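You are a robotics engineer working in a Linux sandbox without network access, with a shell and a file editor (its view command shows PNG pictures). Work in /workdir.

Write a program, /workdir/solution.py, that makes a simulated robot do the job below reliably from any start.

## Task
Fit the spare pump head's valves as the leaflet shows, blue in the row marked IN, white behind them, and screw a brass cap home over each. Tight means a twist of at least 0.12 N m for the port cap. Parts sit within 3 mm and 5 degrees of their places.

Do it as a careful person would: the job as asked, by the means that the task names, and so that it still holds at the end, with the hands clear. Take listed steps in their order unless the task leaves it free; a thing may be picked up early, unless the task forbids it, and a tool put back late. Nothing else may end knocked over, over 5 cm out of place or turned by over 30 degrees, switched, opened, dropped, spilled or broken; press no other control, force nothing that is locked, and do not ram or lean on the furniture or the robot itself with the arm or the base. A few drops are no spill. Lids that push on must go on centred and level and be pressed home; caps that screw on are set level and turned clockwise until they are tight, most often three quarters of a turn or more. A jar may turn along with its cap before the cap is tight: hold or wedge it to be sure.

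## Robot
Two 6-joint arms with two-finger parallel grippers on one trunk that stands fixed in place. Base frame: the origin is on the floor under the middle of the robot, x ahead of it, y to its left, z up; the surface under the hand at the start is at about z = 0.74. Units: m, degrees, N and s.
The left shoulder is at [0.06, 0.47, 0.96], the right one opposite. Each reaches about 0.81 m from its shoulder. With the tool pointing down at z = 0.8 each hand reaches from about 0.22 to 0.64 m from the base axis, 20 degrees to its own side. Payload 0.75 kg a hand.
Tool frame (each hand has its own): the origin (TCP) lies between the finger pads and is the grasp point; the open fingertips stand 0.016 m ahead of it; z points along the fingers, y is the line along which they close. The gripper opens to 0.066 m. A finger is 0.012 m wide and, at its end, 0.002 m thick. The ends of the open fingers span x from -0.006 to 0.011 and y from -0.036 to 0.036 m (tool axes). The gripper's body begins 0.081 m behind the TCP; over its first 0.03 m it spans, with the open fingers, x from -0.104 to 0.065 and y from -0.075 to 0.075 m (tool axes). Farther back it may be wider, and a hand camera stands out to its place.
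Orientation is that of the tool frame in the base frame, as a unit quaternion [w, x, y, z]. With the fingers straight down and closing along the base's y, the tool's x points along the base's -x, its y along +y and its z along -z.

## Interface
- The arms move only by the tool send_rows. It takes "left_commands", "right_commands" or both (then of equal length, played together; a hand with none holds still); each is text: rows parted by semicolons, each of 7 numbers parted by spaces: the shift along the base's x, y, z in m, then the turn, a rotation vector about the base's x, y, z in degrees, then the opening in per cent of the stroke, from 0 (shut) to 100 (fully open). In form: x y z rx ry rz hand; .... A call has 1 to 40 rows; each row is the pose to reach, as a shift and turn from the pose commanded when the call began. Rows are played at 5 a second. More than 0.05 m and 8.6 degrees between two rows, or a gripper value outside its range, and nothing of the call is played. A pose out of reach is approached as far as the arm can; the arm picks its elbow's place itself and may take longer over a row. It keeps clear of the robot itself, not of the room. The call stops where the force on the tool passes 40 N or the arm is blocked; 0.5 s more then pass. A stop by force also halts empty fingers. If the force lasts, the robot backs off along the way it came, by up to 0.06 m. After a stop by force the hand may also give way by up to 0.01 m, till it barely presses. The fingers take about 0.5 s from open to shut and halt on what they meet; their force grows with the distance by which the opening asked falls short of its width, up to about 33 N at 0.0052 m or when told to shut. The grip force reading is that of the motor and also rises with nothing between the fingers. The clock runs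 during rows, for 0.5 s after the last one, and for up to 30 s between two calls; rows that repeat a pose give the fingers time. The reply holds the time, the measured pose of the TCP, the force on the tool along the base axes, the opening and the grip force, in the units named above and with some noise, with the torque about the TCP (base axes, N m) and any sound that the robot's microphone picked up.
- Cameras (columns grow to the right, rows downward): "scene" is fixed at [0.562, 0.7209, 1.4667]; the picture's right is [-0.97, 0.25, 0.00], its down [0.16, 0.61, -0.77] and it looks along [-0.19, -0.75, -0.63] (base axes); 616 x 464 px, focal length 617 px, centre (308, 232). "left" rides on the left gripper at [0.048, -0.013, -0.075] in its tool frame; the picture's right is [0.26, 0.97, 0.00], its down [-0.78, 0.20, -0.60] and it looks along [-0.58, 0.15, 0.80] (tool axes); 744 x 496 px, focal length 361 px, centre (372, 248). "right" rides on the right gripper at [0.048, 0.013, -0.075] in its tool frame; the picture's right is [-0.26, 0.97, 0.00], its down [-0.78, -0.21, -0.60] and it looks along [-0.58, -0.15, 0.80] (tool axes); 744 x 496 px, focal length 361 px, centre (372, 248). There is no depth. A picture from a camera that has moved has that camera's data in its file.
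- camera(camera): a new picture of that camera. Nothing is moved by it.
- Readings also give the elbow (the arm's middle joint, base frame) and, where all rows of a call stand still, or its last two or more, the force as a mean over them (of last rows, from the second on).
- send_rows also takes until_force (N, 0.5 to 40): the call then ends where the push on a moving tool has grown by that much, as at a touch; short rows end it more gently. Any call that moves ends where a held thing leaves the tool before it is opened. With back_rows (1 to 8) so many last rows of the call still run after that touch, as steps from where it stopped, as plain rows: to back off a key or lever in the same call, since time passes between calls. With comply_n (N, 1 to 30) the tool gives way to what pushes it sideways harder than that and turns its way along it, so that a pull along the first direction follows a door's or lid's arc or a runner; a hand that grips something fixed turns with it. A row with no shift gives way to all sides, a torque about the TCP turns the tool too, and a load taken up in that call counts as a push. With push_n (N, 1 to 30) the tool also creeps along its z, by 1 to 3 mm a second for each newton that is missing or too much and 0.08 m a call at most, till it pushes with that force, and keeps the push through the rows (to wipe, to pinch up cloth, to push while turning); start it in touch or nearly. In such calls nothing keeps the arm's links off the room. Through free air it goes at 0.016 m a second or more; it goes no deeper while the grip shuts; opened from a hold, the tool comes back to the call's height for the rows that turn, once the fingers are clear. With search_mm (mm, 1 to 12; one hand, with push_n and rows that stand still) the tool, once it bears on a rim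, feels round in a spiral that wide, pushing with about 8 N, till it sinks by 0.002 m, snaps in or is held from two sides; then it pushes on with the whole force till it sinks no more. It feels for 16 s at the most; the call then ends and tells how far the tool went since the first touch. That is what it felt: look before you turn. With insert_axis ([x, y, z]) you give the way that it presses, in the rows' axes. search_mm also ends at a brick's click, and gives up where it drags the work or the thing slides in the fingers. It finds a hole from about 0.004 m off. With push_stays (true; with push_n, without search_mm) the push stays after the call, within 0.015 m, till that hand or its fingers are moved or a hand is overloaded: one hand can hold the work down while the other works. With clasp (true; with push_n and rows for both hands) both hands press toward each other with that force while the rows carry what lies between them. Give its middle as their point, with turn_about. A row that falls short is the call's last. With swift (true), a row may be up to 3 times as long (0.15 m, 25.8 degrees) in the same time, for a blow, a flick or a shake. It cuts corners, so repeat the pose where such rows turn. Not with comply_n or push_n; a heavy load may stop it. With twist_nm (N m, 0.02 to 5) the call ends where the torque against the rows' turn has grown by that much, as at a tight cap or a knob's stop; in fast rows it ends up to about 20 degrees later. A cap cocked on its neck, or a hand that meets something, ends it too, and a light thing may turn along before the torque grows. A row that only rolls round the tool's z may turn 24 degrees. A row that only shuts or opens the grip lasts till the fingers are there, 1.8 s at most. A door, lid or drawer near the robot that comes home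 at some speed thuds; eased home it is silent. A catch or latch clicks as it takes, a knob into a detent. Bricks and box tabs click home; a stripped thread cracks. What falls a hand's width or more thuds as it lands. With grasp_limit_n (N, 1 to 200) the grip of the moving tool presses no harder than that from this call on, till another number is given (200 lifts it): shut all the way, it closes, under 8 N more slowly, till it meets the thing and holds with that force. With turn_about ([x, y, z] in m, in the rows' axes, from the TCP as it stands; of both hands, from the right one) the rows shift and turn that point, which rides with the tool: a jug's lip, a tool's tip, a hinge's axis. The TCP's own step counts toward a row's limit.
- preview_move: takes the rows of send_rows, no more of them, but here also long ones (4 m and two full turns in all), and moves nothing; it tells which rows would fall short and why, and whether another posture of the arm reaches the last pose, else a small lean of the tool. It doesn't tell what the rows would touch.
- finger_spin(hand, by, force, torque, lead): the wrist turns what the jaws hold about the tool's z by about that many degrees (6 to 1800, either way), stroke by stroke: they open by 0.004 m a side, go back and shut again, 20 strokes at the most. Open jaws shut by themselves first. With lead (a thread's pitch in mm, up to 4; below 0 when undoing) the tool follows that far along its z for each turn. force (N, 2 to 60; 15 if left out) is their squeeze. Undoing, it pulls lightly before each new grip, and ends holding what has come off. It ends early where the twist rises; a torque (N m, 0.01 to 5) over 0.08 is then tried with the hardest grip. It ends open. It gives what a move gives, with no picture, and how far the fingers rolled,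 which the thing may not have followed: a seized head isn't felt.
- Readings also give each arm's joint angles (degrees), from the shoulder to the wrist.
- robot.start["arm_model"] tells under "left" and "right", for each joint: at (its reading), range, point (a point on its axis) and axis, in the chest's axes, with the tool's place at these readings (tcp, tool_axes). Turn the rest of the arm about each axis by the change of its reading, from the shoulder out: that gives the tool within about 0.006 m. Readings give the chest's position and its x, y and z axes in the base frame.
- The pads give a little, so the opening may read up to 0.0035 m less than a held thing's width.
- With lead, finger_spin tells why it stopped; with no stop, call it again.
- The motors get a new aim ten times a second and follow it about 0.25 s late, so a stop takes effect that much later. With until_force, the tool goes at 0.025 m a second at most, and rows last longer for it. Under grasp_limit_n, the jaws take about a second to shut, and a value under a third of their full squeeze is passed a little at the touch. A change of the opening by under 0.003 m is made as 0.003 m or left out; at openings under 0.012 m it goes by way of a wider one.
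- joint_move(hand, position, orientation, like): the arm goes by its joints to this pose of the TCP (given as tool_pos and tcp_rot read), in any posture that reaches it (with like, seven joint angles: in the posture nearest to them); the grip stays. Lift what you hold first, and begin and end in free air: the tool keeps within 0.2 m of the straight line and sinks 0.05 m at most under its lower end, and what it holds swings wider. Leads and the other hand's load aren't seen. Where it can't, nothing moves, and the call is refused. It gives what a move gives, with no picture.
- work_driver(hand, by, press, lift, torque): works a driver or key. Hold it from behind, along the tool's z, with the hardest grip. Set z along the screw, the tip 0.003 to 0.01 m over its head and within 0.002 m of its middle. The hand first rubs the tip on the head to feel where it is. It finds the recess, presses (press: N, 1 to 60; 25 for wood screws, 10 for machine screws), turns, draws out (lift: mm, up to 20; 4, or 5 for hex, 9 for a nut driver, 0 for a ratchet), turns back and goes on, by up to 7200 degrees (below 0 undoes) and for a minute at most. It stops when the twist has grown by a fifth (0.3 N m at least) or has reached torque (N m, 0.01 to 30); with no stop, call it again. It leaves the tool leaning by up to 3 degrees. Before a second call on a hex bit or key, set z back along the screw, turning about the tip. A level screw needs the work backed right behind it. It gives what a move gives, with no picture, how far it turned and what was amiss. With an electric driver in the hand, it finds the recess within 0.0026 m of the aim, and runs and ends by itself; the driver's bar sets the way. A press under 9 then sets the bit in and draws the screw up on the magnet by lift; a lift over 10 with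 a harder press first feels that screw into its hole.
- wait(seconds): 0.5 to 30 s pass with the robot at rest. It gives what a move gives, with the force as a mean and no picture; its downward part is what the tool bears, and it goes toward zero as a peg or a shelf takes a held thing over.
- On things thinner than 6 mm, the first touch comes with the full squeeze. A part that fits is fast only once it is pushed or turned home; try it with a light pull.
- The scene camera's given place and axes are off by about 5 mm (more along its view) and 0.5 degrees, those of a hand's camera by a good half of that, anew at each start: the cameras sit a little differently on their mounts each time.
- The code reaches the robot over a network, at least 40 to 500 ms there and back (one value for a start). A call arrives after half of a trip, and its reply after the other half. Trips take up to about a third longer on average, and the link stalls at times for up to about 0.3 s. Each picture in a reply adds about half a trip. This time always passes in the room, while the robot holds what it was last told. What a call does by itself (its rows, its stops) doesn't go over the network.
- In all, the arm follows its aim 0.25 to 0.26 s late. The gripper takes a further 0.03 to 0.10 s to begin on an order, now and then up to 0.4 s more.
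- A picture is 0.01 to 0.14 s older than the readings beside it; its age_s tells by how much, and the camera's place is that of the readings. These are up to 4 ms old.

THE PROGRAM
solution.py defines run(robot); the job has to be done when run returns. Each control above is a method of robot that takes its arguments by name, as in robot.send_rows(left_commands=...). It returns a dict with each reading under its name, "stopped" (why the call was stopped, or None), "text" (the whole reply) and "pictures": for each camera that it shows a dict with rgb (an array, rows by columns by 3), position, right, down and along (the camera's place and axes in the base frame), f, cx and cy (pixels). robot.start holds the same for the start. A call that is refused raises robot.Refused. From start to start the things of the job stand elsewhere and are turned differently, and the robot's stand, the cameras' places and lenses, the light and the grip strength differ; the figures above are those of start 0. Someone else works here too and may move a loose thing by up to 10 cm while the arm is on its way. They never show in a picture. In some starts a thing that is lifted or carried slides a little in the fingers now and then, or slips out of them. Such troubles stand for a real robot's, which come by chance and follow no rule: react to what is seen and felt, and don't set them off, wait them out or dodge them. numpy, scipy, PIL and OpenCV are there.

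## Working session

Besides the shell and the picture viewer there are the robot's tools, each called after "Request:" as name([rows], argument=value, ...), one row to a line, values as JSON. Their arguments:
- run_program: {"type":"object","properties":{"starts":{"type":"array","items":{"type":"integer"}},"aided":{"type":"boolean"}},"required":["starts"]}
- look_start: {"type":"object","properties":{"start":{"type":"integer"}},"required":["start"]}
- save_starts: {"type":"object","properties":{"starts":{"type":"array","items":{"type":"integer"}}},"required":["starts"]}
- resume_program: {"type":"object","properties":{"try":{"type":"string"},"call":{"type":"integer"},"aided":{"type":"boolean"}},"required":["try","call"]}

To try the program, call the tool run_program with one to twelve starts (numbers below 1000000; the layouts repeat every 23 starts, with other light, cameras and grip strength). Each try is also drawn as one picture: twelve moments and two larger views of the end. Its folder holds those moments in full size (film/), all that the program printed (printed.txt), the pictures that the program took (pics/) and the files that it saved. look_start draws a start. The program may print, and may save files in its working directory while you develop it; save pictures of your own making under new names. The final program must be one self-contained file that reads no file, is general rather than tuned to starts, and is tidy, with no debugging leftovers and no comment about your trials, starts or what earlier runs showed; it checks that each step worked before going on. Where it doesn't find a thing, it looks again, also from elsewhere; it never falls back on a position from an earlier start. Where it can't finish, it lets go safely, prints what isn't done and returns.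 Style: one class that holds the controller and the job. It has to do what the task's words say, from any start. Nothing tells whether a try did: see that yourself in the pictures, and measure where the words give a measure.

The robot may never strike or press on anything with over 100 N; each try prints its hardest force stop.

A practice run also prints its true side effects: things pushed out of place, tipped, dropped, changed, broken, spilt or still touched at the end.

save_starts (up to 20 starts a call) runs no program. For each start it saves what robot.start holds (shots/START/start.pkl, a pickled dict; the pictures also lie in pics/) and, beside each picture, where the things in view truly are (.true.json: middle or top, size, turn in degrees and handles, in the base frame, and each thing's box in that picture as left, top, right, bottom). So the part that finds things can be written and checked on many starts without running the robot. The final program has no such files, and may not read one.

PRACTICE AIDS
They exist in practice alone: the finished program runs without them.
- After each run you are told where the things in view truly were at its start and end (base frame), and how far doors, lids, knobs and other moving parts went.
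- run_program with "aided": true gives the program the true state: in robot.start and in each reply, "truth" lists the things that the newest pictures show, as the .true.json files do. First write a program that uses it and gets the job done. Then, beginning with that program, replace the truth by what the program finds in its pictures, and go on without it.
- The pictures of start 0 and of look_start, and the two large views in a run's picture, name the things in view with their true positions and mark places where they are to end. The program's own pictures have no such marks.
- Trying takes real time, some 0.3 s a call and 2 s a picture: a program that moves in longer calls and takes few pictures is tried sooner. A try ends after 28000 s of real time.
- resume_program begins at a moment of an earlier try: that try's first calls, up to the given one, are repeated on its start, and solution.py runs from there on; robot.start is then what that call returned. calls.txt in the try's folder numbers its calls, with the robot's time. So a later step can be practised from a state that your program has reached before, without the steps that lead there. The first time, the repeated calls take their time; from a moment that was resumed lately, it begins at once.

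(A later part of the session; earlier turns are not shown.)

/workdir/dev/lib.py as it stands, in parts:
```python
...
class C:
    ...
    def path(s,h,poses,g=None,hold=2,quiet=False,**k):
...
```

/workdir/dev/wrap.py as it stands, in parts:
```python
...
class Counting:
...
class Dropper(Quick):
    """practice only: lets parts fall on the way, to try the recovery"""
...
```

```bash
cd /workdir && n=$(grep -n "SETBACK" runs/028_start67/log.txt | head -1 | cut -d: -f1); p=$(head -$n runs/028_start67/log.txt | grep -n PLAN | tail -1 | cut -d: -f1); sed -n "${p},${n}p" runs/028_start67/log.txt | grep -v " miss " | cut -c1-150
```

```text
  26 #13 PLAN left blue valve [-180.8 50.5] port 0 tilt 42.0 pick 93 place 64 cost 0.99
  32 #14    l  12 tip [-175.0 -8.7 81.5] h92.9 t41.7 w30.0 F [-9.3 3.0 2.2] Tz -0.08
  32 #15   look 6
  32 #15   sight False 0.39 34 [0.0 0.0 0.0 0.0 0.0 0.0]
  32 #15   fit valve True 0.80 155 [-181.4 51.0 -0.7] yaw 0.0 lean 0.1 moved [0.1 0.1 0.0 -0.7 0.5 -0.7]
  32 #15   fit valve False 0.29 157 [-183.5 75.0 0.6] yaw 0.0 lean 0.2 moved [-0.1 -0.1 0.0 -0.5 10.0 0.6]
  32 #15   fit valve False 0.15 83 [-225.0 -23.1 0.0] yaw -0.0 lean 0.1 moved [-0.0 0.1 0.0 -1.5 0.4 0.0]
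  32 #15   fit valve False 0.17 76 [-20.5 66.9 -0.4] yaw -0.0 lean 0.0 moved [0.0 -0.0 -0.0 0.5 -7.1 -0.4]
  32 #15   fit valve False 0.39 88 [-238.2 120.1 1.4] yaw -0.0 lean 0.0 moved [-0.0 0.0 -0.0 -7.2 8.6 1.4]
  32 #15   fit cap_o False 0.27 105 [-373.7 29.9 0.9] yaw 40.7 lean 0.1 moved [-0.0 -0.1 40.7 -9.2 0.9 0.9]
  32 #15   fit cap_o False 0.24 163 [-427.1 88.5 0.8] yaw 9.8 lean 0.1 moved [0.1 -0.1 9.8 -7.1 -5.0 0.8]
  36 #16    l  5 tip [-181.2 50.8 23.2] h93.1 t41.7 w30.0 F [-14.6 6.7 4.0] Tz 0.06
  36 #17   look 7
  36 #17   sight False 0.00 0 [0.0 0.0 0.0 0.0 0.0 0.0]
  36 #17   fit valve True 0.75 154 [-181.6 51.8 -0.4] yaw 0.0 lean 0.1 moved [-0.0 0.1 0.0 -0.2 0.9 -0.4]
  37 #18    l  1 tip [-181.9 52.8 21.1] h93.5 t41.9 w30.0 F [-14.6 6.8 3.0] Tz -0.02
  38 #19    l  1 tip [-181.3 54.1 21.6] h93.4 t42.3 w30.0 F [15.7 -6.2 -4.8] Tz -0.05
  39 #20    l  1 tip [-181.6 51.8 18.2] h93.5 t41.9 w30.0 F [-1.6 0.3 -3.6] Tz 0.08
  40 #21    l  1 tip [-181.7 51.6 18.4] h93.6 t41.8 w30.0 F [-1.4 -0.5 -3.1] Tz 0.07
  41 #22    l  1 tip [-181.6 51.8 18.7] h93.4 t41.8 w30.0 F [12.9 -5.7 -6.0] Tz 0.02
  42 #23    l  0 tip [-181.1 52.4 19.7] h93.4 t42.0 w13.4 F [13.8 -6.1 0.2] Tz 0.0
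  42 #24   look 8
  42 #24   sight False 0.00 0 [0.0 0.0 0.0 0.0 0.0 0.0]
  42 #24   fit valve True 0.75 115 [-181.5 53.2 0.3] yaw 93.5 lean 0.1 moved [0.1 0.1 -0.0 1.3 -0.3 0.7]
  45 #25    l  10 tip [-49.9 -24.9 71.0] h63.6 t42.1 w13.4 F [2.5 -0.3 3.2] Tz -0.13
  45 #26   look 9
  45 #26   sight True 0.62 421 [0.2 -0.2 -0.1 -0.9 0.9 0.1]
  45 #26   fit edges True 0.65 115 [-50.7 -24.1 71.0] yaw 63.6 lean 0.1 moved [-0.1 0.0 -0.0 -0.1 -0.1 -0.1]
  45 #26   fit edges True 0.66 115 [-50.8 -24.3 71.1] yaw 63.6 lean 0.2 moved [-0.2 -0.0 -0.0 -0.4 -0.1 0.0]
  47 #27    l  1 tip [-49.5 -26.5 60.5] h63.6 t42.0 w13.4 F [1.7 -0.2 3.7] Tz -0.16
  47 #28    l  1 tip [-49.0 -27.0 59.2] h64.2 t41.9 w13.4 F [8.1 -3.3 -5.0] Tz -0.05
  48 #29    l  1 tip [-48.8 -26.1 62.0] h63.5 t42.1 w13.4 F [0.1 -0.7 -5.7] Tz 0.1
  50 #30    l  4 tip [-46.9 -25.9 49.6] h63.8 t42.4 w13.4 F [-2.2 1.6 4.4] Tz -0.17
  51 #31    l  3 tip [-49.3 -26.5 74.6] h63.9 t42.2 w13.4 F [5.3 -3.1 -4.6] Tz -0.06
  51 #32   look 10
  51 #32   sight True 0.61 451 [0.1 -0.1 0.0 -0.2 0.2 0.7]
  51 #32   fit edges True 0.59 115 [-49.5 -26.3 75.2] yaw 63.9 lean 0.4 moved [-0.0 -0.4 -0.0 -0.0 -0.1 -0.2]
  51 #32   fit edges True 0.66 114 [-49.6 -26.5 75.4] yaw 63.9 lean 2.3 moved [-0.0 -2.3 -0.0 -0.3 -0.1 -0.0]
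  53 #33    l  1 tip [-49.4 -28.1 65.4] h63.8 t42.2 w13.4 F [2.2 -0.6 2.4] Tz -0.18
  53 #34    l  1 tip [-50.1 -27.5 62.5] h63.8 t41.8 w13.4 F [-8.0 4.5 2.4] Tz 0.01
  54 #35    l  1 tip [-48.8 -26.8 62.3] h63.9 t42.0 w13.4 F [-4.3 3.2 2.9] Tz -0.11
  56 #36    l  4 tip [-47.6 -25.6 48.8] h63.9 t42.3 w13.4 F [-4.5 2.8 4.3] Tz -0.13
  57 #37    l  3 tip [-49.2 -29.9 71.0] h63.9 t42.0 w13.4 F [7.1 -5.0 -5.4] Tz 0.1
  57 #38   look 11
  57 #38   sight True 0.62 387 [-0.0 -0.0 -0.0 0.1 -0.0 -0.2]
  57 #38   fit edges False 0.49 114 [-48.9 -30.0 71.2] yaw 63.9 lean 0.2 moved [-0.0 0.2 -0.0 0.1 -0.2 0.5]
  57 #38   fit edges True 0.54 113 [-49.2 -30.6 71.8] yaw 63.9 lean 0.4 moved [-0.2 -0.3 -0.0 -0.7 -0.2 1.0]
  58 #39    l  1 tip [-49.7 -27.8 62.7] h63.9 t42.2 w13.4 F [-8.2 4.8 3.5] Tz -0.11
  59 #40    l  1 tip [-50.0 -27.3 62.8] h63.9 t42.2 w13.4 F [-4.3 2.1 -0.3] Tz 0.06
  60 #41    l  1 tip [-48.5 -28.3 62.2] h63.8 t42.0 w13.4 F [9.1 -4.3 -5.2] Tz -0.06
  61 #42    l  4 tip [-48.2 -26.3 47.0] h64.1 t41.9 w13.4 F [-6.8 3.4 4.8] Tz -0.14
  63 #43    l  4 tip [-46.8 -26.8 71.2] h63.9 t41.8 w13.4 F [1.5 -1.4 -5.5] Tz 0.08
  63 #44   look 12
  63 #44   sight True 0.64 400 [0.0 -0.0 0.0 0.2 0.2 -0.0]
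  63 #44   fit edges True 0.53 114 [-46.3 -26.7 71.6] yaw 64.0 lean 0.2 moved [-0.1 0.1 -0.0 0.1 -0.3 0.5]
  63 #44   fit edges True 0.58 114 [-46.6 -27.4 72.1] yaw 63.9 lean 0.4 moved [-0.2 -0.3 -0.0 -0.7 -0.3 1.0]
  64 #45    l  1 tip [-47.5 -24.8 64.1] h63.8 t42.2 w13.4 F [-2.8 1.7 2.9] Tz -0.18
  66 #46    l  4 tip [-47.8 -24.9 47.4] h64.0 t42.3 w13.4 F [-6.6 4.1 8.0] Tz -0.21
  67 #47    l  4 tip [-47.4 -29.5 70.7] h63.8 t42.3 w13.4 F [9.4 -4.8 -5.6] Tz 0.17
  67 #48   look 13
  67 #48   sight True 0.64 388 [-0.0 0.0 -0.0 -0.1 -0.2 0.1]
  67 #48   fit edges False 0.49 115 [-47.4 -29.8 70.4] yaw 63.7 lean 0.2 moved [-0.0 -0.2 -0.0 0.0 -0.2 -0.3]
  67 #48   fit edges True 0.64 112 [-47.6 -30.4 71.0] yaw 63.7 lean 5.7 moved [-0.1 -5.7 -0.0 -0.6 -0.2 0.3]
  69 #49    l  1 tip [-46.3 -29.7 61.0] h63.8 t36.3 w13.4 F [-9.1 5.3 1.2] Tz 0.11
  70 #50    l  1 tip [-46.8 -29.3 61.4] h63.7 t36.3 w13.4 F [-6.7 3.7 3.1] Tz -0.09
  71 #51    l  1 tip [-47.8 -27.6 61.6] h64.0 t36.3 w13.4 F [-9.6 4.3 2.3] Tz 0.09
  72 #52    l  4 tip [-47.4 -26.1 49.8] h64.1 t37.0 w13.4 F [3.6 -2.1 3.4] Tz -0.1
  72 #52 SETBACK a blue valve does not go into its pocket @ transfer>fit_valve
```

View /workdir/runs/028_start67/film.png

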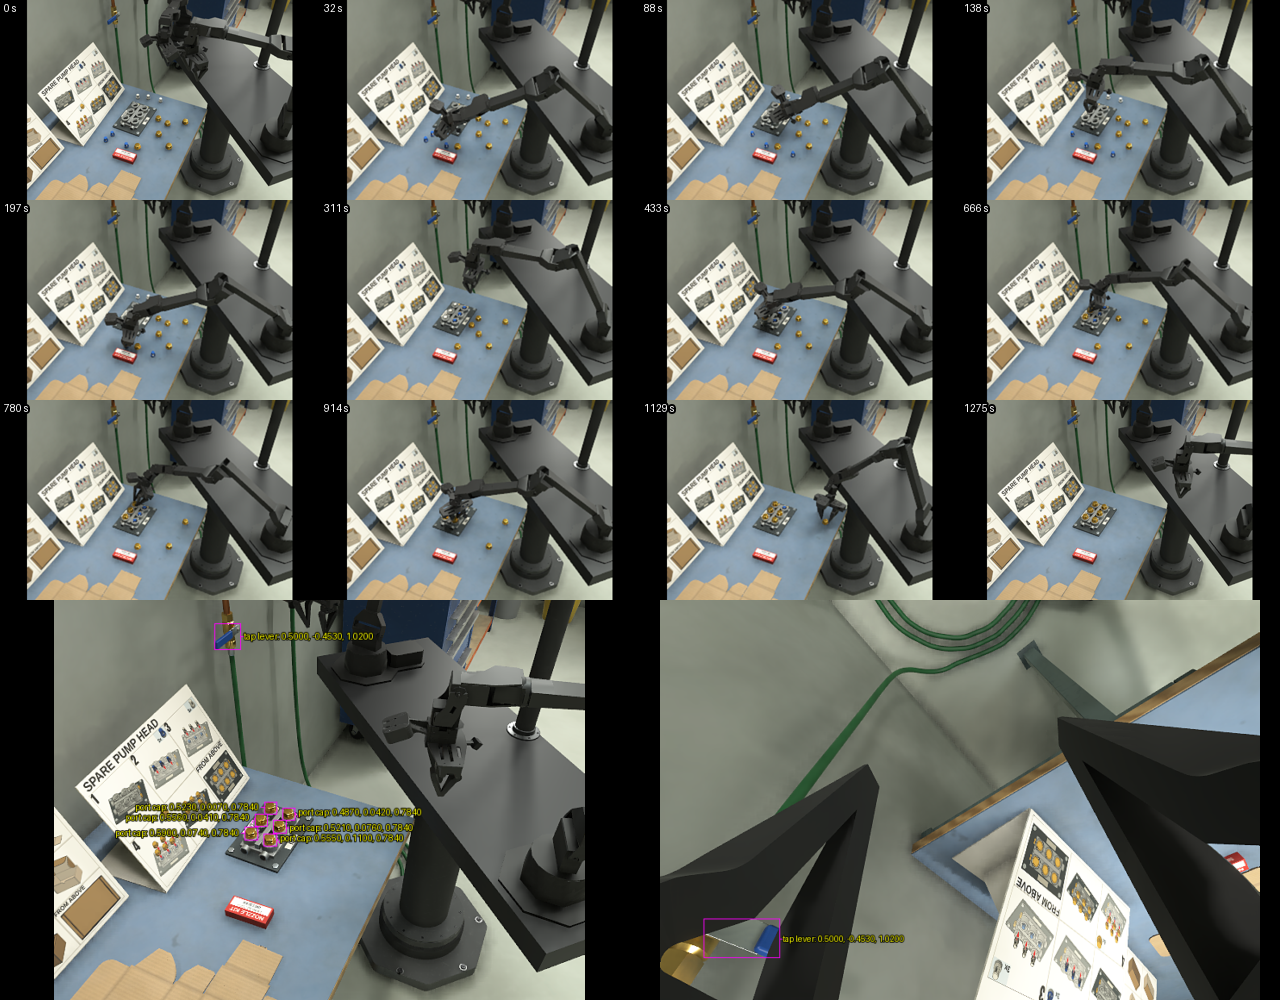

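```bash
cd /workdir && cat > solution.py <<'EOF'
import sys; sys.path.insert(0,'/workdir/dev')
from wrap import *
import main
main.print=lambda *a:None
def run(robot):
    Dropper(Counting(robot)).run()
EOF
```

```text
(no output)
```

Request:
run_program(starts=[70,71,72,73,74,75,76,77])

```text
start 70: the program ran to its end; ended at 1023 s after 613 calls; force stops 0; side effects: none; picture: runs/029_start70/film.png
truly, at the start (base frame, m): inlet valve middle [0.664, 0.16, 0.753], turned -46.0 degrees; inlet valve middle [0.617, 0.125, 0.753], turned -95.0 degrees; inlet valve middle [0.679, 0.119, 0.753], turned -102.0 degrees; outlet valve middle [0.361, -0.021, 0.753], turned -139.0 degrees; outlet valve middle [0.385, -0.068, 0.753], turned -4.0 degrees; outlet valve middle [0.399, -0.121, 0.753], turned -75.0 degrees; port cap middle [0.375, 0.217, 0.751], turned 36.0 degrees; port cap middle [0.511, 0.193, 0.751], turned -150.0 degrees; port cap middle [0.429, 0.151, 0.751], turned -114.0 degrees; port cap middle [0.392, 0.073, 0.751], turned -138.0 degrees; port cap middle [0.317, 0.072, 0.751], turned -30.0 degrees; port cap middle [0.351, 0.123, 0.751], turned -168.0 degrees; nozzle kit box middle [0.612, 0.23, 0.75], turned -42.0 degrees; brown mailer right inner wall middle [0.63, 0.341, 0.741], turned to -0.0 degrees (shut 90.0, open 0.0); brown mailer right wall top middle [0.654, 0.365, 0.741], turned to -0.0 degrees (shut 90.0, open 0.0); brown mailer right front ear middle [0.63, 0.456, 0.741], turned to -0.0 degrees (shut 90.0, open 0.0)
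truly, at the end (base frame, m): inlet valve middle [0.452, 0.006, 0.773], turned -47.0 degrees; inlet valve middle [0.52, 0.074, 0.773], turned -115.0 degrees; port cap middle [0.555, 0.039, 0.788], turned 51.0 degrees; port cap middle [0.521, 0.005, 0.788], turned 115.0 degrees; port cap middle [0.452, 0.007, 0.788], turned 36.0 degrees; port cap middle [0.487, -0.029, 0.788], turned -164.0 degrees; port cap middle [0.486, 0.04, 0.788], turned 95.0 degrees; port cap middle [0.52, 0.074, 0.788], turned -14.0 degrees; tap lever middle [0.465, -0.489, 1.02], turned to -0.0 degrees (shut 0.0, open 90.0)
truly, parts that move: brown mailer right inner wall turns from 90 (shut) to 0 (open) degrees: -0 at the start, -0 to -0 on the way, -0 at the end; brown mailer right wall top turns from 90 (shut) to 0 (open) degrees: -0 at the start, -0 to -0 on the way, -0 at the end; brown mailer right front ear turns from 90 (shut) to 0 (open) degrees: -0 at the start, -0 to -0 on the way, -0 at the end; tap lever turns from 0 (shut) to 90 (open) degrees: -0 at the start, -0 to -0 on the way, -0 at the end; brown mailer right back ear turns from 90 (shut) to 0 (open) degrees: 0 at the start, 0 to 0 on the way, 0 at the end; brown mailer right lid wing turns from 90 (shut) to 0 (open) degrees: 0 at the start, 0 to 0 on the way, 0 at the end; brown mailer right outer wall turns from 90 (shut) to 0 (open) degrees: -0 at the start, -0 to -0 on the way, -0 at the end

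start 71: the program ran to its end; ended at 876 s after 391 calls; force stops 0; side effects: none; picture: runs/029_start71/film.png
truly, at the start (base frame, m): inlet valve middle [0.578, 0.18, 0.753], turned 4.0 degrees; inlet valve middle [0.611, 0.146, 0.753], turned 8.0 degrees; inlet valve middle [0.656, 0.118, 0.753], turned -67.0 degrees; outlet valve middle [0.324, -0.034, 0.753], turned -53.0 degrees; outlet valve middle [0.385, -0.095, 0.753], turned -105.0 degrees; outlet valve middle [0.442, -0.104, 0.753], turned -91.0 degrees; port cap middle [0.4, 0.172, 0.751], turned -118.0 degrees; port cap middle [0.525, 0.214, 0.751], turned -159.0 degrees; port cap middle [0.478, 0.148, 0.751], turned -135.0 degrees; port cap middle [0.398, 0.087, 0.751], turned -108.0 degrees; port cap middle [0.335, 0.056, 0.751], turned 107.0 degrees; port cap middle [0.257, 0.073, 0.751], turned 134.0 degrees; nozzle kit box middle [0.612, 0.23, 0.75], turned -42.0 degrees; leaflet middle [0.699, -0.108, 0.873], turned -127.0 degrees; brown mailer right inner wall middle [0.63, 0.34, 0.741], turned to -0.0 degrees (shut 90.0, open 0.0); brown mailer right wall top middle [0.654, 0.364, 0.741], turned to -0.0 degrees (shut 90.0, open 0.0)
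truly, at the end (base frame, m): inlet valve middle [0.549, 0.225, 0.753], turned 1.0 degrees; inlet valve middle [0.52, 0.074, 0.773], turned -12.0 degrees; inlet valve middle [0.452, 0.007, 0.773], turned 135.0 degrees; outlet valve middle [0.324, -0.034, 0.753], turned -53.0 degrees; outlet valve middle [0.385, -0.095, 0.753], turned -105.0 degrees; outlet valve middle [0.442, -0.104, 0.753], turned -91.0 degrees; port cap middle [0.4, 0.172, 0.751], turned -118.0 degrees; port cap middle [0.525, 0.214, 0.751], turned -159.0 degrees; port cap middle [0.478, 0.148, 0.751], turned -135.0 degrees; port cap middle [0.398, 0.087, 0.751], turned -108.0 degrees; port cap middle [0.335, 0.056, 0.751], turned 107.0 degrees; port cap middle [0.257, 0.073, 0.751], turned 134.0 degrees; tap lever middle [0.465, -0.489, 1.02], turned to -0.0 degrees (shut 0.0, open 90.0)
truly, parts that move: brown mailer right inner wall turns from 90 (shut) to 0 (open) degrees: -0 at the start, -0 to -0 on the way, -0 at the end; brown mailer right wall top turns from 90 (shut) to 0 (open) degrees: -0 at the start, -0 to -0 on the way, -0 at the end; brown mailer right lid wing turns from 90 (shut) to 0 (open) degrees: 0 at the start, 0 to 0 on the way, 0 at the end; brown mailer right outer wall turns from 90 (shut) to 0 (open) degrees: -0 at the start, -0 to -0 on the way, -0 at the end; brown mailer right front ear turns from 90 (shut) to 0 (open) degrees: -0 at the start, -0 to -0 on the way, -0 at the end; brown mailer right back ear turns from 90 (shut) to 0 (open) degrees: 0 at the start, 0 to 0 on the way, 0 at the end; tap lever turns from 0 (shut) to 90 (open) degrees: -0 at the start, -0 to -0 on the way, -0 at the end

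start 72: the program ran to its end; ended at 863 s after 545 calls; force stops 0; side effects: none; picture: runs/029_start72/film.png
truly, at the start (base frame, m): inlet valve middle [0.476, 0.141, 0.753], turned 35.0 degrees; inlet valve middle [0.626, 0.116, 0.753], turned -119.0 degrees; inlet valve middle [0.66, 0.156, 0.753], turned -111.0 degrees; outlet valve middle [0.353, -0.058, 0.753], turned -119.0 degrees; outlet valve middle [0.395, -0.097, 0.753], turned -88.0 degrees; outlet valve middle [0.554, -0.123, 0.753], turned -81.0 degrees; port cap middle [0.393, 0.189, 0.751], turned -109.0 degrees; port cap middle [0.501, 0.212, 0.751], turned -157.0 degrees; port cap middle [0.416, 0.131, 0.751], turned 132.0 degrees; port cap middle [0.368, 0.109, 0.751], turned -136.0 degrees; port cap middle [0.313, 0.072, 0.751], turned -117.0 degrees; port cap middle [0.313, -0.012, 0.751], turned -120.0 degrees; nozzle kit box middle [0.612, 0.23, 0.75], turned -42.0 degrees; brown mailer right inner wall middle [0.63, 0.341, 0.741], turned to -0.0 degrees (shut 90.0, open 0.0); brown mailer right wall top middle [0.654, 0.365, 0.741], turned to -0.0 degrees (shut 90.0, open 0.0); tap lever middle [0.465, -0.489, 1.02], turned to -0.0 degrees (shut 0.0, open 90.0)
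truly, at the end (base frame, m): inlet valve middle [0.519, 0.075, 0.773], turned -138.0 degrees; inlet valve middle [0.452, 0.006, 0.773], turned -169.0 degrees; port cap middle [0.555, 0.039, 0.788], turned 169.0 degrees; port cap middle [0.487, -0.029, 0.788], turned -150.0 degrees; port cap middle [0.521, 0.005, 0.788], turned 59.0 degrees; port cap middle [0.52, 0.074, 0.788], turned 163.0 degrees; port cap middle [0.452, 0.007, 0.788], turned -145.0 degrees; port cap middle [0.486, 0.04, 0.788], turned -111.0 degrees; tap lever middle [0.465, -0.489, 1.02], turned to -0.0 degrees (shut 0.0, open 90.0)
truly, parts that move: brown mailer right inner wall turns from 90 (shut) to 0 (open) degrees: -0 at the start, -0 to -0 on the way, -0 at the end; brown mailer right wall top turns from 90 (shut) to 0 (open) degrees: -0 at the start, -0 to -0 on the way, -0 at the end; tap lever turns from 0 (shut) to 90 (open) degrees: -0 at the start, -0 to -0 on the way, -0 at the end; brown mailer right back ear turns from 90 (shut) to 0 (open) degrees: 0 at the start, 0 to 0 on the way, 0 at the end; brown mailer right lid wing turns from 90 (shut) to 0 (open) degrees: 0 at the start, 0 to 0 on the way, 0 at the end; brown mailer right front ear turns from 90 (shut) to 0 (open) degrees: -0 at the start, -0 to -0 on the way, -0 at the end; brown mailer right outer wall turns from 90 (shut) to 0 (open) degrees: -0 at the start, -0 to -0 on the way, -0 at the end

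start 73: the program ran to its end; ended at 665 s after 329 calls; force stops 0; side effects: ph out2 on the floor; picture: runs/029_start73/film.png
truly, at the start (base frame, m): inlet valve middle [0.406, 0.248, 0.753], turned -151.0 degrees; inlet valve middle [0.517, 0.246, 0.753], turned -119.0 degrees; inlet valve middle [0.531, 0.194, 0.753], turned -89.0 degrees; outlet valve middle [0.3, 0.03, 0.753], turned -167.0 degrees; outlet valve middle [0.341, -0.007, 0.753], turned -111.0 degrees; outlet valve middle [0.369, -0.038, 0.753], turned -60.0 degrees; port cap middle [0.47, 0.288, 0.751], turned -140.0 degrees; port cap middle [0.342, 0.227, 0.751], turned -50.0 degrees; port cap middle [0.412, 0.173, 0.751], turned -147.0 degrees; port cap middle [0.328, 0.155, 0.751], turned -164.0 degrees; port cap middle [0.3, 0.101, 0.751], turned -135.0 degrees; port cap middle [0.236, 0.044, 0.751], turned -122.0 degrees; leaflet middle [0.662, -0.043, 0.873], turned -136.0 degrees; brown mailer right inner wall middle [0.595, 0.376, 0.741], turned to -0.0 degrees (shut 90.0, open 0.0); nozzle kit box middle [0.576, 0.265, 0.75], turned -42.0 degrees; brown mailer right front ear middle [0.594, 0.491, 0.741], turned to -0.0 degrees (shut 90.0, open 0.0)
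truly, at the end (base frame, m): inlet valve middle [0.484, 0.11, 0.773], turned 88.0 degrees; inlet valve middle [0.416, 0.042, 0.773], turned -162.0 degrees; inlet valve middle [0.451, 0.076, 0.773], turned -104.0 degrees; outlet valve middle [0.486, 0.041, 0.773], turned -146.0 degrees; outlet valve middle [0.52, 0.074, 0.773], turned -56.0 degrees; outlet valve middle [0.669, -0.235, 0.013], turned -57.0 degrees; port cap middle [0.47, 0.288, 0.751], turned -140.0 degrees; port cap middle [0.342, 0.227, 0.751], turned -50.0 degrees; port cap middle [0.412, 0.173, 0.751], turned -147.0 degrees; port cap middle [0.328, 0.155, 0.751], turned -164.0 degrees; port cap middle [0.3, 0.101, 0.751], turned -135.0 degrees; port cap middle [0.236, 0.044, 0.751], turned -122.0 degrees; tap lever middle [0.43, -0.453, 1.02], turned to -0.0 degrees (shut 0.0, open 90.0); nozzle kit box middle [0.576, 0.265, 0.75], turned -42.0 degrees; brown mailer right inner wall middle [0.595, 0.376, 0.741], turned to -0.0 degrees (shut 90.0, open 0.0)
truly, parts that move: brown mailer right inner wall turns from 90 (shut) to 0 (open) degrees: -0 at the start, -0 to -0 on the way, -0 at the end; brown mailer right front ear turns from 90 (shut) to 0 (open) degrees: -0 at the start, -0 to -0 on the way, -0 at the end; brown mailer right wall top turns from 90 (shut) to 0 (open) degrees: -0 at the start, -0 to -0 on the way, -0 at the end; brown mailer right outer wall turns from 90 (shut) to 0 (open) degrees: -0 at the start, -0 to -0 on the way, -0 at the end; brown mailer right back ear turns from 90 (shut) to 0 (open) degrees: 0 at the start, 0 to 0 on the way, 0 at the end; brown mailer right lid wing turns from 90 (shut) to 0 (open) degrees: 0 at the start, 0 to 0 on the way, 0 at the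 end; brown mailer lid turns from 90 (shut) to 0 (open) degrees: -0 at the start, -0 to -0 on the way, -0 at the end; brown mailer back wall turns from 90 (shut) to 0 (open) degrees: -0 at the start, -0 to -0 on the way, -0 at the end

start 74: the program ran to its end; ended at 754 s after 455 calls; force stops 0; side effects: none; picture: runs/029_start74/film.png
truly, at the start (base frame, m): inlet valve middle [0.53, 0.221, 0.753], turned -130.0 degrees; inlet valve middle [0.567, 0.143, 0.753], turned -117.0 degrees; inlet valve middle [0.645, 0.099, 0.753], turned -111.0 degrees; outlet valve middle [0.363, -0.044, 0.753], turned -147.0 degrees; outlet valve middle [0.403, -0.098, 0.753], turned -108.0 degrees; outlet valve middle [0.459, -0.14, 0.753], turned -76.0 degrees; port cap middle [0.462, 0.247, 0.751], turned -148.0 degrees; port cap middle [0.454, 0.183, 0.751], turned -141.0 degrees; port cap middle [0.432, 0.128, 0.751], turned -138.0 degrees; port cap middle [0.38, 0.11, 0.751], turned -121.0 degrees; port cap middle [0.319, 0.07, 0.751], turned -136.0 degrees; port cap middle [0.283, 0.022, 0.751], turned 150.0 degrees; nozzle kit box middle [0.612, 0.23, 0.75], turned -42.0 degrees; leaflet middle [0.69, -0.114, 0.873], turned -130.0 degrees; brown mailer right inner wall middle [0.63, 0.34, 0.741], turned to -0.0 degrees (shut 90.0, open 0.0); brown mailer right wall top middle [0.654, 0.364, 0.741], turned to -0.0 degrees (shut 90.0, open 0.0)
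truly, at the end (base frame, m): port cap middle [0.555, 0.039, 0.788], turned -130.0 degrees; port cap middle [0.521, 0.005, 0.788], turned -121.0 degrees; port cap middle [0.452, 0.006, 0.788], turned 155.0 degrees; port cap middle [0.52, 0.074, 0.788], turned 44.0 degrees; port cap middle [0.487, -0.029, 0.788], turned -89.0 degrees; port cap middle [0.486, 0.04, 0.788], turned -171.0 degrees; tap lever middle [0.465, -0.489, 1.02], turned to -0.0 degrees (shut 0.0, open 90.0)
truly, parts that move: brown mailer right inner wall turns from 90 (shut) to 0 (open) degrees: -0 at the start, -0 to -0 on the way, -0 at the end; brown mailer right wall top turns from 90 (shut) to 0 (open) degrees: -0 at the start, -0 to -0 on the way, -0 at the end; tap lever turns from 0 (shut) to 90 (open) degrees: -0 at the start, -0 to -0 on the way, -0 at the end; brown mailer right outer wall turns from 90 (shut) to 0 (open) degrees: -0 at the start, -0 to -0 on the way, -0 at the end; brown mailer right lid wing turns from 90 (shut) to 0 (open) degrees: 0 at the start, 0 to 0 on the way, 0 at the end; brown mailer right back ear turns from 90 (shut) to 0 (open) degrees: 0 at the start, 0 to 0 on the way, 0 at the end; brown mailer right front ear turns from 90 (shut) to 0 (open) degrees: -0 at the start, -0 to -0 on the way, -0 at the end; brown mailer front wall turns from 90 (shut) to 0 (open) degrees: 0 at the start, 0 to 0 on the way, 0 at the end

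start 75: the program ran to its end; ended at 1207 s after 663 calls; force stops 0; side effects: ph cap5 on the floor; picture: runs/029_start75/film.png
truly, at the start (base frame, m): inlet valve middle [0.565, 0.165, 0.753], turned 41.0 degrees; inlet valve middle [0.637, 0.13, 0.753], turned -138.0 degrees; inlet valve middle [0.664, 0.087, 0.753], turned -91.0 degrees; outlet valve middle [0.36, -0.043, 0.753], turned -147.0 degrees; outlet valve middle [0.4, -0.086, 0.753], turned -120.0 degrees; outlet valve middle [0.447, -0.127, 0.753], turned -61.0 degrees; port cap middle [0.414, 0.25, 0.751], turned -102.0 degrees; port cap middle [0.488, 0.203, 0.751], turned -160.0 degrees; port cap middle [0.448, 0.153, 0.751], turned -153.0 degrees; port cap middle [0.363, 0.119, 0.751], turned -116.0 degrees; port cap middle [0.315, 0.062, 0.751], turned -127.0 degrees; port cap middle [0.327, -0.01, 0.751], turned -125.0 degrees; nozzle kit box middle [0.612, 0.23, 0.75], turned -42.0 degrees; brown mailer right inner wall middle [0.63, 0.34, 0.741], turned to -0.0 degrees (shut 90.0, open 0.0); brown mailer right wall top middle [0.654, 0.364, 0.741], turned to -0.0 degrees (shut 90.0, open 0.0); brown mailer right front ear middle [0.63, 0.455, 0.741], turned to -0.0 degrees (shut 90.0, open 0.0)
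truly, at the end (base frame, m): outlet valve middle [0.521, 0.005, 0.773], turned -106.0 degrees; port cap middle [0.487, -0.029, 0.788], turned 160.0 degrees; port cap middle [0.555, 0.039, 0.788], turned 106.0 degrees; port cap middle [0.452, 0.006, 0.788], turned 154.0 degrees; port cap middle [0.486, 0.04, 0.788], turned -51.0 degrees; port cap middle [0.52, 0.074, 0.788], turned -136.0 degrees; tap lever middle [0.465, -0.489, 1.02], turned to -0.0 degrees (shut 0.0, open 90.0)
truly, parts that move: brown mailer right inner wall turns from 90 (shut) to 0 (open) degrees: -0 at the start, -0 to -0 on the way, -0 at the end; brown mailer right wall top turns from 90 (shut) to 0 (open) degrees: -0 at the start, -0 to -0 on the way, -0 at the end; brown mailer right front ear turns from 90 (shut) to 0 (open) degrees: -0 at the start, -0 to -0 on the way, -0 at the end; tap lever turns from 0 (shut) to 90 (open) degrees: -0 at the start, -0 to -0 on the way, -0 at the end; brown mailer right lid wing turns from 90 (shut) to 0 (open) degrees: 0 at the start, 0 to 0 on the way, 0 at the end; brown mailer right outer wall turns from 90 (shut) to 0 (open) degrees: -0 at the start, -0 to -0 on the way, -0 at the end; brown mailer right back ear turns from 90 (shut) to 0 (open) degrees: 0 at the start, 0 to 0 on the way, 0 at the end; brown mailer lid turns from 90 (shut) to 0 (open) degrees: -0 at the start, -0 to -0 on the way, -0 at the end

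start 76: the program ran to its end; ended at 767 s after 460 calls; force stops 0; side effects: none; picture: runs/029_start76/film.png
truly, at the start (base frame, m): inlet valve middle [0.47, 0.171, 0.753], turned -135.0 degrees; inlet valve middle [0.592, 0.144, 0.753], turned -142.0 degrees; inlet valve middle [0.625, 0.116, 0.753], turned -84.0 degrees; outlet valve middle [0.345, -0.014, 0.753], turned -115.0 degrees; outlet valve middle [0.559, -0.081, 0.753], turned -101.0 degrees; outlet valve middle [0.485, -0.152, 0.753], turned -105.0 degrees; port cap middle [0.441, 0.233, 0.751], turned -172.0 degrees; port cap middle [0.515, 0.204, 0.751], turned -133.0 degrees; port cap middle [0.438, 0.131, 0.751], turned 137.0 degrees; port cap middle [0.391, 0.102, 0.751], turned -133.0 degrees; port cap middle [0.334, 0.054, 0.751], turned -99.0 degrees; port cap middle [0.289, 0.019, 0.751], turned -116.0 degrees; brown mailer right inner wall middle [0.63, 0.341, 0.741], turned to -0.0 degrees (shut 90.0, open 0.0); nozzle kit box middle [0.612, 0.23, 0.75], turned -42.0 degrees; brown mailer right wall top middle [0.654, 0.365, 0.741], turned to -0.0 degrees (shut 90.0, open 0.0); brown mailer right front ear middle [0.63, 0.456, 0.741], turned to -0.0 degrees (shut 90.0, open 0.0)
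truly, at the end (base frame, m): inlet valve middle [0.452, 0.007, 0.773], turned -90.0 degrees; port cap middle [0.486, 0.04, 0.788], turned 154.0 degrees; port cap middle [0.452, 0.007, 0.788], turned 35.0 degrees; port cap middle [0.52, 0.074, 0.788], turned 103.0 degrees; port cap middle [0.555, 0.039, 0.788], turned 169.0 degrees; port cap middle [0.521, 0.005, 0.788], turned 149.0 degrees; port cap middle [0.487, -0.029, 0.788], turned -89.0 degrees; tap lever middle [0.465, -0.489, 1.02], turned to -0.0 degrees (shut 0.0, open 90.0)
truly, parts that move: brown mailer right inner wall turns from 90 (shut) to 0 (open) degrees: -0 at the start, -0 to -0 on the way, -0 at the end; brown mailer right wall top turns from 90 (shut) to 0 (open) degrees: -0 at the start, -0 to -0 on the way, -0 at the end; brown mailer right front ear turns from 90 (shut) to 0 (open) degrees: -0 at the start, -0 to -0 on the way, -0 at the end; brown mailer right back ear turns from 90 (shut) to 0 (open) degrees: 0 at the start, 0 to 0 on the way, 0 at the end; brown mailer right lid wing turns from 90 (shut) to 0 (open) degrees: 0 at the start, 0 to 0 on the way, 0 at the end; brown mailer right outer wall turns from 90 (shut) to 0 (open) degrees: -0 at the start, -0 to -0 on the way, -0 at the end; tap lever turns from 0 (shut) to 90 (open) degrees: -0 at the start, -0 to -0 on the way, -0 at the end

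start 77: the program ran to its end; ended at 801 s after 500 calls; force stops 0; side effects: none; picture: runs/029_start77/film.png
truly, at the start (base frame, m): inlet valve middle [0.474, 0.268, 0.753], turned -150.0 degrees; inlet valve middle [0.579, 0.221, 0.753], turned -117.0 degrees; inlet valve middle [0.587, 0.152, 0.753], turned -110.0 degrees; outlet valve middle [0.309, 0.03, 0.753], turned 117.0 degrees; outlet valve middle [0.338, -0.009, 0.753], turned -122.0 degrees; outlet valve middle [0.385, -0.052, 0.753], turned -101.0 degrees; port cap middle [0.394, 0.319, 0.751], turned -134.0 degrees; port cap middle [0.297, 0.218, 0.751], turned -142.0 degrees; port cap middle [0.422, 0.231, 0.751], turned -147.0 degrees; port cap middle [0.326, 0.168, 0.751], turned 115.0 degrees; port cap middle [0.262, 0.118, 0.751], turned -138.0 degrees; port cap middle [0.232, 0.051, 0.751], turned -131.0 degrees; leaflet middle [0.631, -0.035, 0.873], turned -135.0 degrees; nozzle kit box middle [0.541, 0.301, 0.75], turned -42.0 degrees; brown mailer right inner wall middle [0.559, 0.411, 0.741], turned to -0.0 degrees (shut 90.0, open 0.0); brown mailer right wall top middle [0.583, 0.435, 0.741], turned to -0.0 degrees (shut 90.0, open 0.0)
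truly, at the end (base frame, m): inlet valve middle [0.415, 0.111, 0.773], turned -137.0 degrees; port cap middle [0.45, 0.076, 0.788], turned 13.0 degrees; port cap middle [0.381, 0.077, 0.788], turned 137.0 degrees; port cap middle [0.484, 0.11, 0.788], turned 163.0 degrees; port cap middle [0.415, 0.111, 0.788], turned 73.0 degrees; port cap middle [0.449, 0.145, 0.788], turned -77.0 degrees; port cap middle [0.416, 0.042, 0.788], turned -26.0 degrees; tap lever middle [0.394, -0.418, 1.02], turned to -0.0 degrees (shut 0.0, open 90.0); nozzle kit box middle [0.541, 0.301, 0.75], turned -42.0 degrees; brown mailer right inner wall middle [0.559, 0.411, 0.741], turned to -0.0 degrees (shut 90.0, open 0.0); brown mailer right wall top middle [0.583, 0.435, 0.741], turned to -0.0 degrees (shut 90.0, open 0.0)
truly, parts that move: brown mailer right inner wall turns from 90 (shut) to 0 (open) degrees: -0 at the start, -0 to -0 on the way, -0 at the end; brown mailer right wall top turns from 90 (shut) to 0 (open) degrees: -0 at the start, -0 to -0 on the way, -0 at the end; brown mailer right lid wing turns from 90 (shut) to 0 (open) degrees: 0 at the start, 0 to 0 on the way, 0 at the end; brown mailer right outer wall turns from 90 (shut) to 0 (open) degrees: -0 at the start, -0 to -0 on the way, -0 at the end; brown mailer right back ear turns from 90 (shut) to 0 (open) degrees: 0 at the start, 0 to 0 on the way, 0 at the end; brown mailer right front ear turns from 90 (shut) to 0 (open) degrees: -0 at the start, -0 to -0 on the way, -0 at the end; tap lever turns from 0 (shut) to 90 (open) degrees: -0 at the start, -0 to -0 on the way, -0 at the end
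```

```bash
cd /workdir; for s in 71 73 75; do echo "== $s"; grep -E "DROP|SETBACK|EXAMINE|SEIZE|SETDOWN|SURVEYED|END" runs/029_start$s/log.txt | grep -vE "EXAMINE .* False 0.[0-3]|practice drop" | cut -c1-125 | tail -32; done
```

```text
== 71
 360 #169 EXAMINE blue valve True 0.55 0.98 [-173.6 -111.5 13.0] lean 3 low -1.8 True
 364 #171 SETBACK a blue valve has moved @ transfer>fetch
 385 #181 SURVEYED 10 []
 390 #183 EXAMINE blue valve True 0.55 0.93 [-173.2 -110.7 13.0] lean 3 low -2.3 True
 395 #185 SETBACK a blue valve has moved @ transfer>fetch
 417 #195 SURVEYED 10 []
 427 #199 SETBACK a blue valve has moved @ transfer>fetch
 502 #233 SURVEYED 10 []
 508 #235 EXAMINE blue valve True 0.59 1.02 [-174.7 -111.9 13.0] lean 2 low -1.5 True
 514 #237 SETBACK a blue valve has moved @ transfer>fetch
 536 #247 SURVEYED 10 []
 542 #249 EXAMINE blue valve True 0.53 0.96 [-173.5 -111.7 13.0] lean 3 low -2.2 True
 547 #251 SETBACK a blue valve has moved @ transfer>fetch
 569 #261 SURVEYED 10 []
 576 #263 EXAMINE blue valve True 0.56 0.99 [-173.5 -112.3 13.0] lean 3 low -1.9 True
 580 #265 SETBACK a blue valve has moved @ transfer>fetch
 656 #299 SURVEYED 10 []
 662 #301 EXAMINE blue valve True 0.58 1.01 [-174.8 -112.4 13.0] lean 3 low -1.2 True
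 667 #303 SETBACK a blue valve has moved @ transfer>fetch
 690 #313 SURVEYED 10 []
 696 #315 EXAMINE blue valve True 0.55 1.01 [-173.8 -112.0 13.0] lean 2 low -1.3 True
 702 #317 SETBACK a blue valve has moved @ transfer>fetch
 724 #327 SURVEYED 10 []
 730 #329 EXAMINE blue valve True 0.58 1.01 [-173.0 -112.8 13.0] lean 2 low -2.1 True
 737 #332 SETBACK a blue valve has moved @ transfer>fetch
 812 #364 SURVEYED 10 []
 819 #366 EXAMINE blue valve True 0.55 1.01 [-174.4 -112.7 13.0] lean 3 low -1.8 True
 830 #372 SETBACK the jaws did not close squarely on a blue valve @ transfer>fetch
 855 #383 SURVEYED 10 []
 862 #385 EXAMINE blue valve True 0.53 0.92 [-173.8 -114.6 13.0] lean 3 low -2.1 True
 868 #388 SETBACK a blue valve has moved @ transfer>fetch
 876 #391 END 0
== 73
  66 #27 SURVEYED 12 []
  82 #35 DROP blue valve 4 12
 121 #54 EXAMINE blue valve True 0.61 0.85 [-94.7 -189.7 9.8] lean 102 low 1.2 False
 121 #54 SURVEYED 12 []
 123 #56 EXAMINE blue valve True 0.64 0.89 [-94.7 -189.2 9.9] lean 103 low 0.3 False
 123 #56 SEIZE left blue valve h135 t-30 strain 0.1 cost 1.7
 148 #68 SETDOWN [-300.9 -234.6 12.6] lean 16
 153 #70 EXAMINE blue valve True 0.67 1.07 [-300.6 -232.0 13.0] lean 2 low 1.1 True
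 216 #108 DROP blue valve 2 11
 248 #125 SURVEYED 10 []
 319 #171 DROP white valve 3 7
 421 #222 SURVEYED 7 ['white valve']
 447 #236 SETBACK a white valve is missing @ transfer
 539 #276 SURVEYED 6 ['white valve']
 539 #276 SETBACK a white valve is missing @ transfer
 658 #326 SURVEYED 6 ['white valve']
 658 #326 SETBACK a white valve is missing @ transfer
 665 #329 END 0
== 75
 402 #246 SEIZE right white valve h20 t-18 strain 0.4 cost 3.9
 428 #260 SETDOWN [169.2 -136.9 13.8] lean 26
 432 #262 EXAMINE white valve True 0.67 0.93 [166.5 -128.3 13.0] lean 3 low 1.1 True
 493 #304 DROP cap 8 11
 513 #315 SURVEYED 6 []
 549 #339 DROP cap 16 23
 586 #356 EXAMINE cap False 0.41 -0.01 [-52.5 72.5 14.0] lean 59 low 23.9 False
 628 #376 SURVEYED 4 ['cap']
 678 #407 EXAMINE cap True 0.71 1.01 [-49.2 -196.4 10.9] lean 179 low -3.0 False
 678 #407 SETBACK a cap does not stand where it did @ transfer>fetch
 703 #419 EXAMINE cap False 0.44 -0.02 [58.5 72.5 14.0] lean 41 low -5.2 False
 750 #439 SURVEYED 2 ['cap']
 755 #441 EXAMINE cap True 0.74 1.06 [-49.7 -196.3 11.1] lean 178 low -2.1 False
 755 #441 SEIZE left cap h-50 t30 strain 0.0 cost 6.0
 777 #453 SETDOWN [76.1 -180.8 12.0] lean 122
 781 #455 EXAMINE cap True 0.60 0.73 [73.3 -175.8 13.6] lean 107 low 1.0 False
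 781 #455 SEIZE left cap h75 t21 strain 0.0 cost 4.4
 800 #467 SETDOWN [78.5 -179.2 12.9] lean 65
 804 #469 EXAMINE cap True 0.70 1.01 [77.2 -179.2 14.6] lean 57 low -3.0 False
 804 #469 SEIZE left cap h85 t21 strain 0.0 cost 0.5
 826 #481 SETDOWN [-159.2 -200.0 10.2] lean 5
 830 #483 EXAMINE cap True 0.73 1.00 [-159.7 -198.0 11.0] lean 2 low -2.3 True
 841 #492 DROP cap 4 8
 935 #533 EXAMINE cap False 0.72 -0.00 [-43.5 77.0 14.0] lean 120 low -6.3 False
 956 #539 SURVEYED 2 ['cap']
 999 #572 SETBACK a cap is missing @ transfer
1033 #588 EXAMINE cap False 0.48 -0.01 [58.5 72.5 14.0] lean 64 low -6.7 False
1087 #614 SURVEYED 1 ['cap']
1087 #614 SETBACK a cap is missing @ transfer
1200 #660 SURVEYED 0 ['cap']
1200 #660 SETBACK a cap is missing @ transfer
1207 #663 END 5
```

```bash
cd /workdir && awk '$1>=352 && $1<=366' runs/029_start71/log.txt | grep -v " miss " | cut -c1-140; awk '$1>=815 && $1<=831' runs/029_start71/log.txt | grep -v " miss " | grep -v "fit .* False 0.[0-3]" | cut -c1-140; cat dev/pair.py
```

```text
 354 #166    l  6 tip [-26.1 -299.8 228.8] h94.4 t0.3 w65.7 F [6.5 -5.5 2.4] Tz 0.01
 354 #167   look 68
 354 #167   sight True 0.53 544 [-0.0 0.1 0.1 -0.5 -0.4 0.0]
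 354 #167   fit valve False 0.09 103 [11.3 -312.7 -0.0] yaw -0.0 lean 0.0 moved [-0.0 0.0 0.0 2.3 -2.7 -0.0]
 354 #167   fit valve False 0.13 113 [-380.5 -308.9 0.0] yaw 0.0 lean 0.0 moved [-0.0 0.0 0.0 -1.0 -1.9 0.0]
 354 #167   fit valve False 0.26 100 [212.5 -241.6 0.2] yaw -0.0 lean 0.0 moved [0.0 -0.0 -0.0 7.0 -3.6 0.2]
 354 #167   fit valve False 0.30 155 [-215.1 -24.2 -0.4] yaw -0.0 lean 0.1 moved [-0.0 0.0 0.0 5.4 -3.7 -0.4]
 354 #167   fit valve False 0.43 157 [-52.4 50.5 -1.5] yaw 0.0 lean 0.1 moved [0.1 0.0 0.0 -1.4 -19.0 -1.5]
 354 #167   fit valve False 0.43 157 [-2.0 50.4 -1.5] yaw 0.0 lean 0.1 moved [0.1 0.0 0.0 -3.5 -19.1 -1.5]
 354 #167   fit valve False 0.32 158 [-230.0 105.8 0.6] yaw -0.0 lean 0.0 moved [0.0 -0.0 0.0 -3.5 6.3 0.6]
 354 #167   fit cap_o False 0.38 97 [-378.5 -226.9 0.4] yaw 20.8 lean 0.0 moved [-0.0 0.0 20.8 -2.0 8.1 0.4]
 354 #167   fit cap_o True 0.66 141 [138.7 -209.5 -1.0] yaw 20.7 lean 0.1 moved [-0.0 -0.1 20.7 0.7 1.5 -1.0]
 354 #167 SURVEYED 10 []
 354 #167 CHECKPOINT blue valve[1]
 354 #167 PLAN left blue valve [-174.5 -108.6] port 1 tilt 18.0 pick 148 place 90 cost 0.06
 360 #168    l  10 tip [-154.7 -121.8 84.9] h148.2 t17.7 w29.6 F [-10.2 6.0 0.4] Tz -0.05
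 360 #169   look 69
 360 #169   sight False 0.00 0 [0.0 0.0 0.0 0.0 0.0 0.0]
 360 #169   fit valve True 0.56 154 [-173.7 -111.4 -0.4] yaw 0.0 lean 0.3 moved [0.1 0.3 0.0 0.8 -2.8 -0.4]
 360 #169 EXAMINE blue valve True 0.55 0.98 [-173.6 -111.5 13.0] lean 3 low -1.8 True
 360 #169   fit valve False 0.07 76 [-332.3 -298.9 0.5] yaw 0.0 lean 0.0 moved [0.0 0.0 0.0 -0.8 -6.9 0.5]
 360 #169   fit cap_o False 0.34 68 [-287.0 -106.2 0.0] yaw 51.8 lean 0.0 moved [-0.0 -0.0 51.8 -3.5 -6.2 0.0]
 360 #169   fit cap_o False 0.24 154 [-369.4 -53.2 1.0] yaw 40.4 lean 0.0 moved [0.0 -0.0 40.4 -7.9 0.3 1.0]
 364 #170    l  4 tip [-174.4 -112.1 23.2] h158.2 t18.1 w29.6 F [-9.4 5.0 3.3] Tz 0.0
 364 #171   look 70
 364 #171   sight False 0.00 0 [0.0 0.0 0.0 0.0 0.0 0.0]
 364 #171   fit valve False 0.44 152 [-173.4 -111.6 0.2] yaw 75.0 lean 0.1 moved [0.1 -0.1 -0.0 -0.1 -0.2 0.2]
 364 #171 SETBACK a blue valve has moved @ transfer>fetch
 366 #172    l  0 tip [-174.8 -111.6 23.3] h158.3 t18.1 w29.6 F [-7.8 4.1 2.5] Tz 0.0
 819 #365    l  10 tip [-156.4 -121.1 85.3] h148.2 t17.9 w29.6 F [-9.8 5.3 0.3] Tz -0.04
 819 #366   look 158
 819 #366   sight False 0.00 0 [0.0 0.0 0.0 0.0 0.0 0.0]
 819 #366   fit valve True 0.56 155 [-174.3 -112.6 -0.1] yaw 0.0 lean 0.3 moved [0.1 0.2 -0.0 0.6 -3.6 -0.1]
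 819 #366 EXAMINE blue valve True 0.55 1.01 [-174.4 -112.7 13.0] lean 3 low -1.8 True
 824 #367    l  3 tip [-153.3 -117.9 85.5] h163.1 t18.2 w29.6 F [-9.2 6.8 -0.3] Tz -0.1
 826 #368    l  4 tip [-174.8 -112.4 23.2] h163.3 t18.2 w29.6 F [-8.9 5.8 2.9] Tz 0.07
 826 #369   look 159
 826 #369   sight False 0.00 0 [0.0 0.0 0.0 0.0 0.0 0.0]
 826 #369   fit valve True 0.51 151 [-173.6 -112.8 -0.0] yaw 30.0 lean 0.4 moved [0.1 0.4 0.0 0.7 -0.5 -0.0]
 828 #370    l  1 tip [-174.0 -112.3 19.6] h163.3 t18.1 w29.6 F [3.2 -1.9 2.8] Tz 0.0
 830 #371    l  0 tip [-173.5 -112.5 18.9] h163.3 t18.0 w13.3 F [2.7 -1.1 5.2] Tz 0.06
 830 #372   look 160
 830 #372   sight False 0.00 0 [0.0 0.0 0.0 0.0 0.0 0.0]
 830 #372   fit valve False 0.43 103 [-173.3 -112.6 -0.1] yaw 163.3 lean 0.4 moved [0.1 -0.4 0.0 -0.2 -0.2 -0.1]
 830 #372 SETBACK the jaws did not close squarely on a blue valve @ transfer>fetch
import sys,pickle,cv2,numpy as np
# pair.py scale x y w h run:n ...   raw above, overlay below
sc=float(sys.argv[1]); x,y,w,h=map(int,sys.argv[2:6]); ims=[]
for a in sys.argv[6:]:
    r,n=a.split(':'); n=int(n)
    im=cv2.imdecode(pickle.load(open(f'runs/{r}/v{n:03d}.pkl','rb'))['png'],1)[...,::-1]; o=cv2.imread(f'runs/{r}/v{n:03d}.jpg')
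    ims.append(np.vstack([cv2.resize(i[y:y+h,x:x+w],None,fx=sc,fy=sc,interpolation=cv2.INTER_CUBIC) for i in (im,o)]))
cv2.imwrite('view/a.png',np.hstack(ims))
```

```bash
cd /workdir && python3 dev/pair.py 1.6 280 150 190 220 029_start71:69 029_start71:70 029_start71:160 029_start71:7
```

```text
(no output)
```

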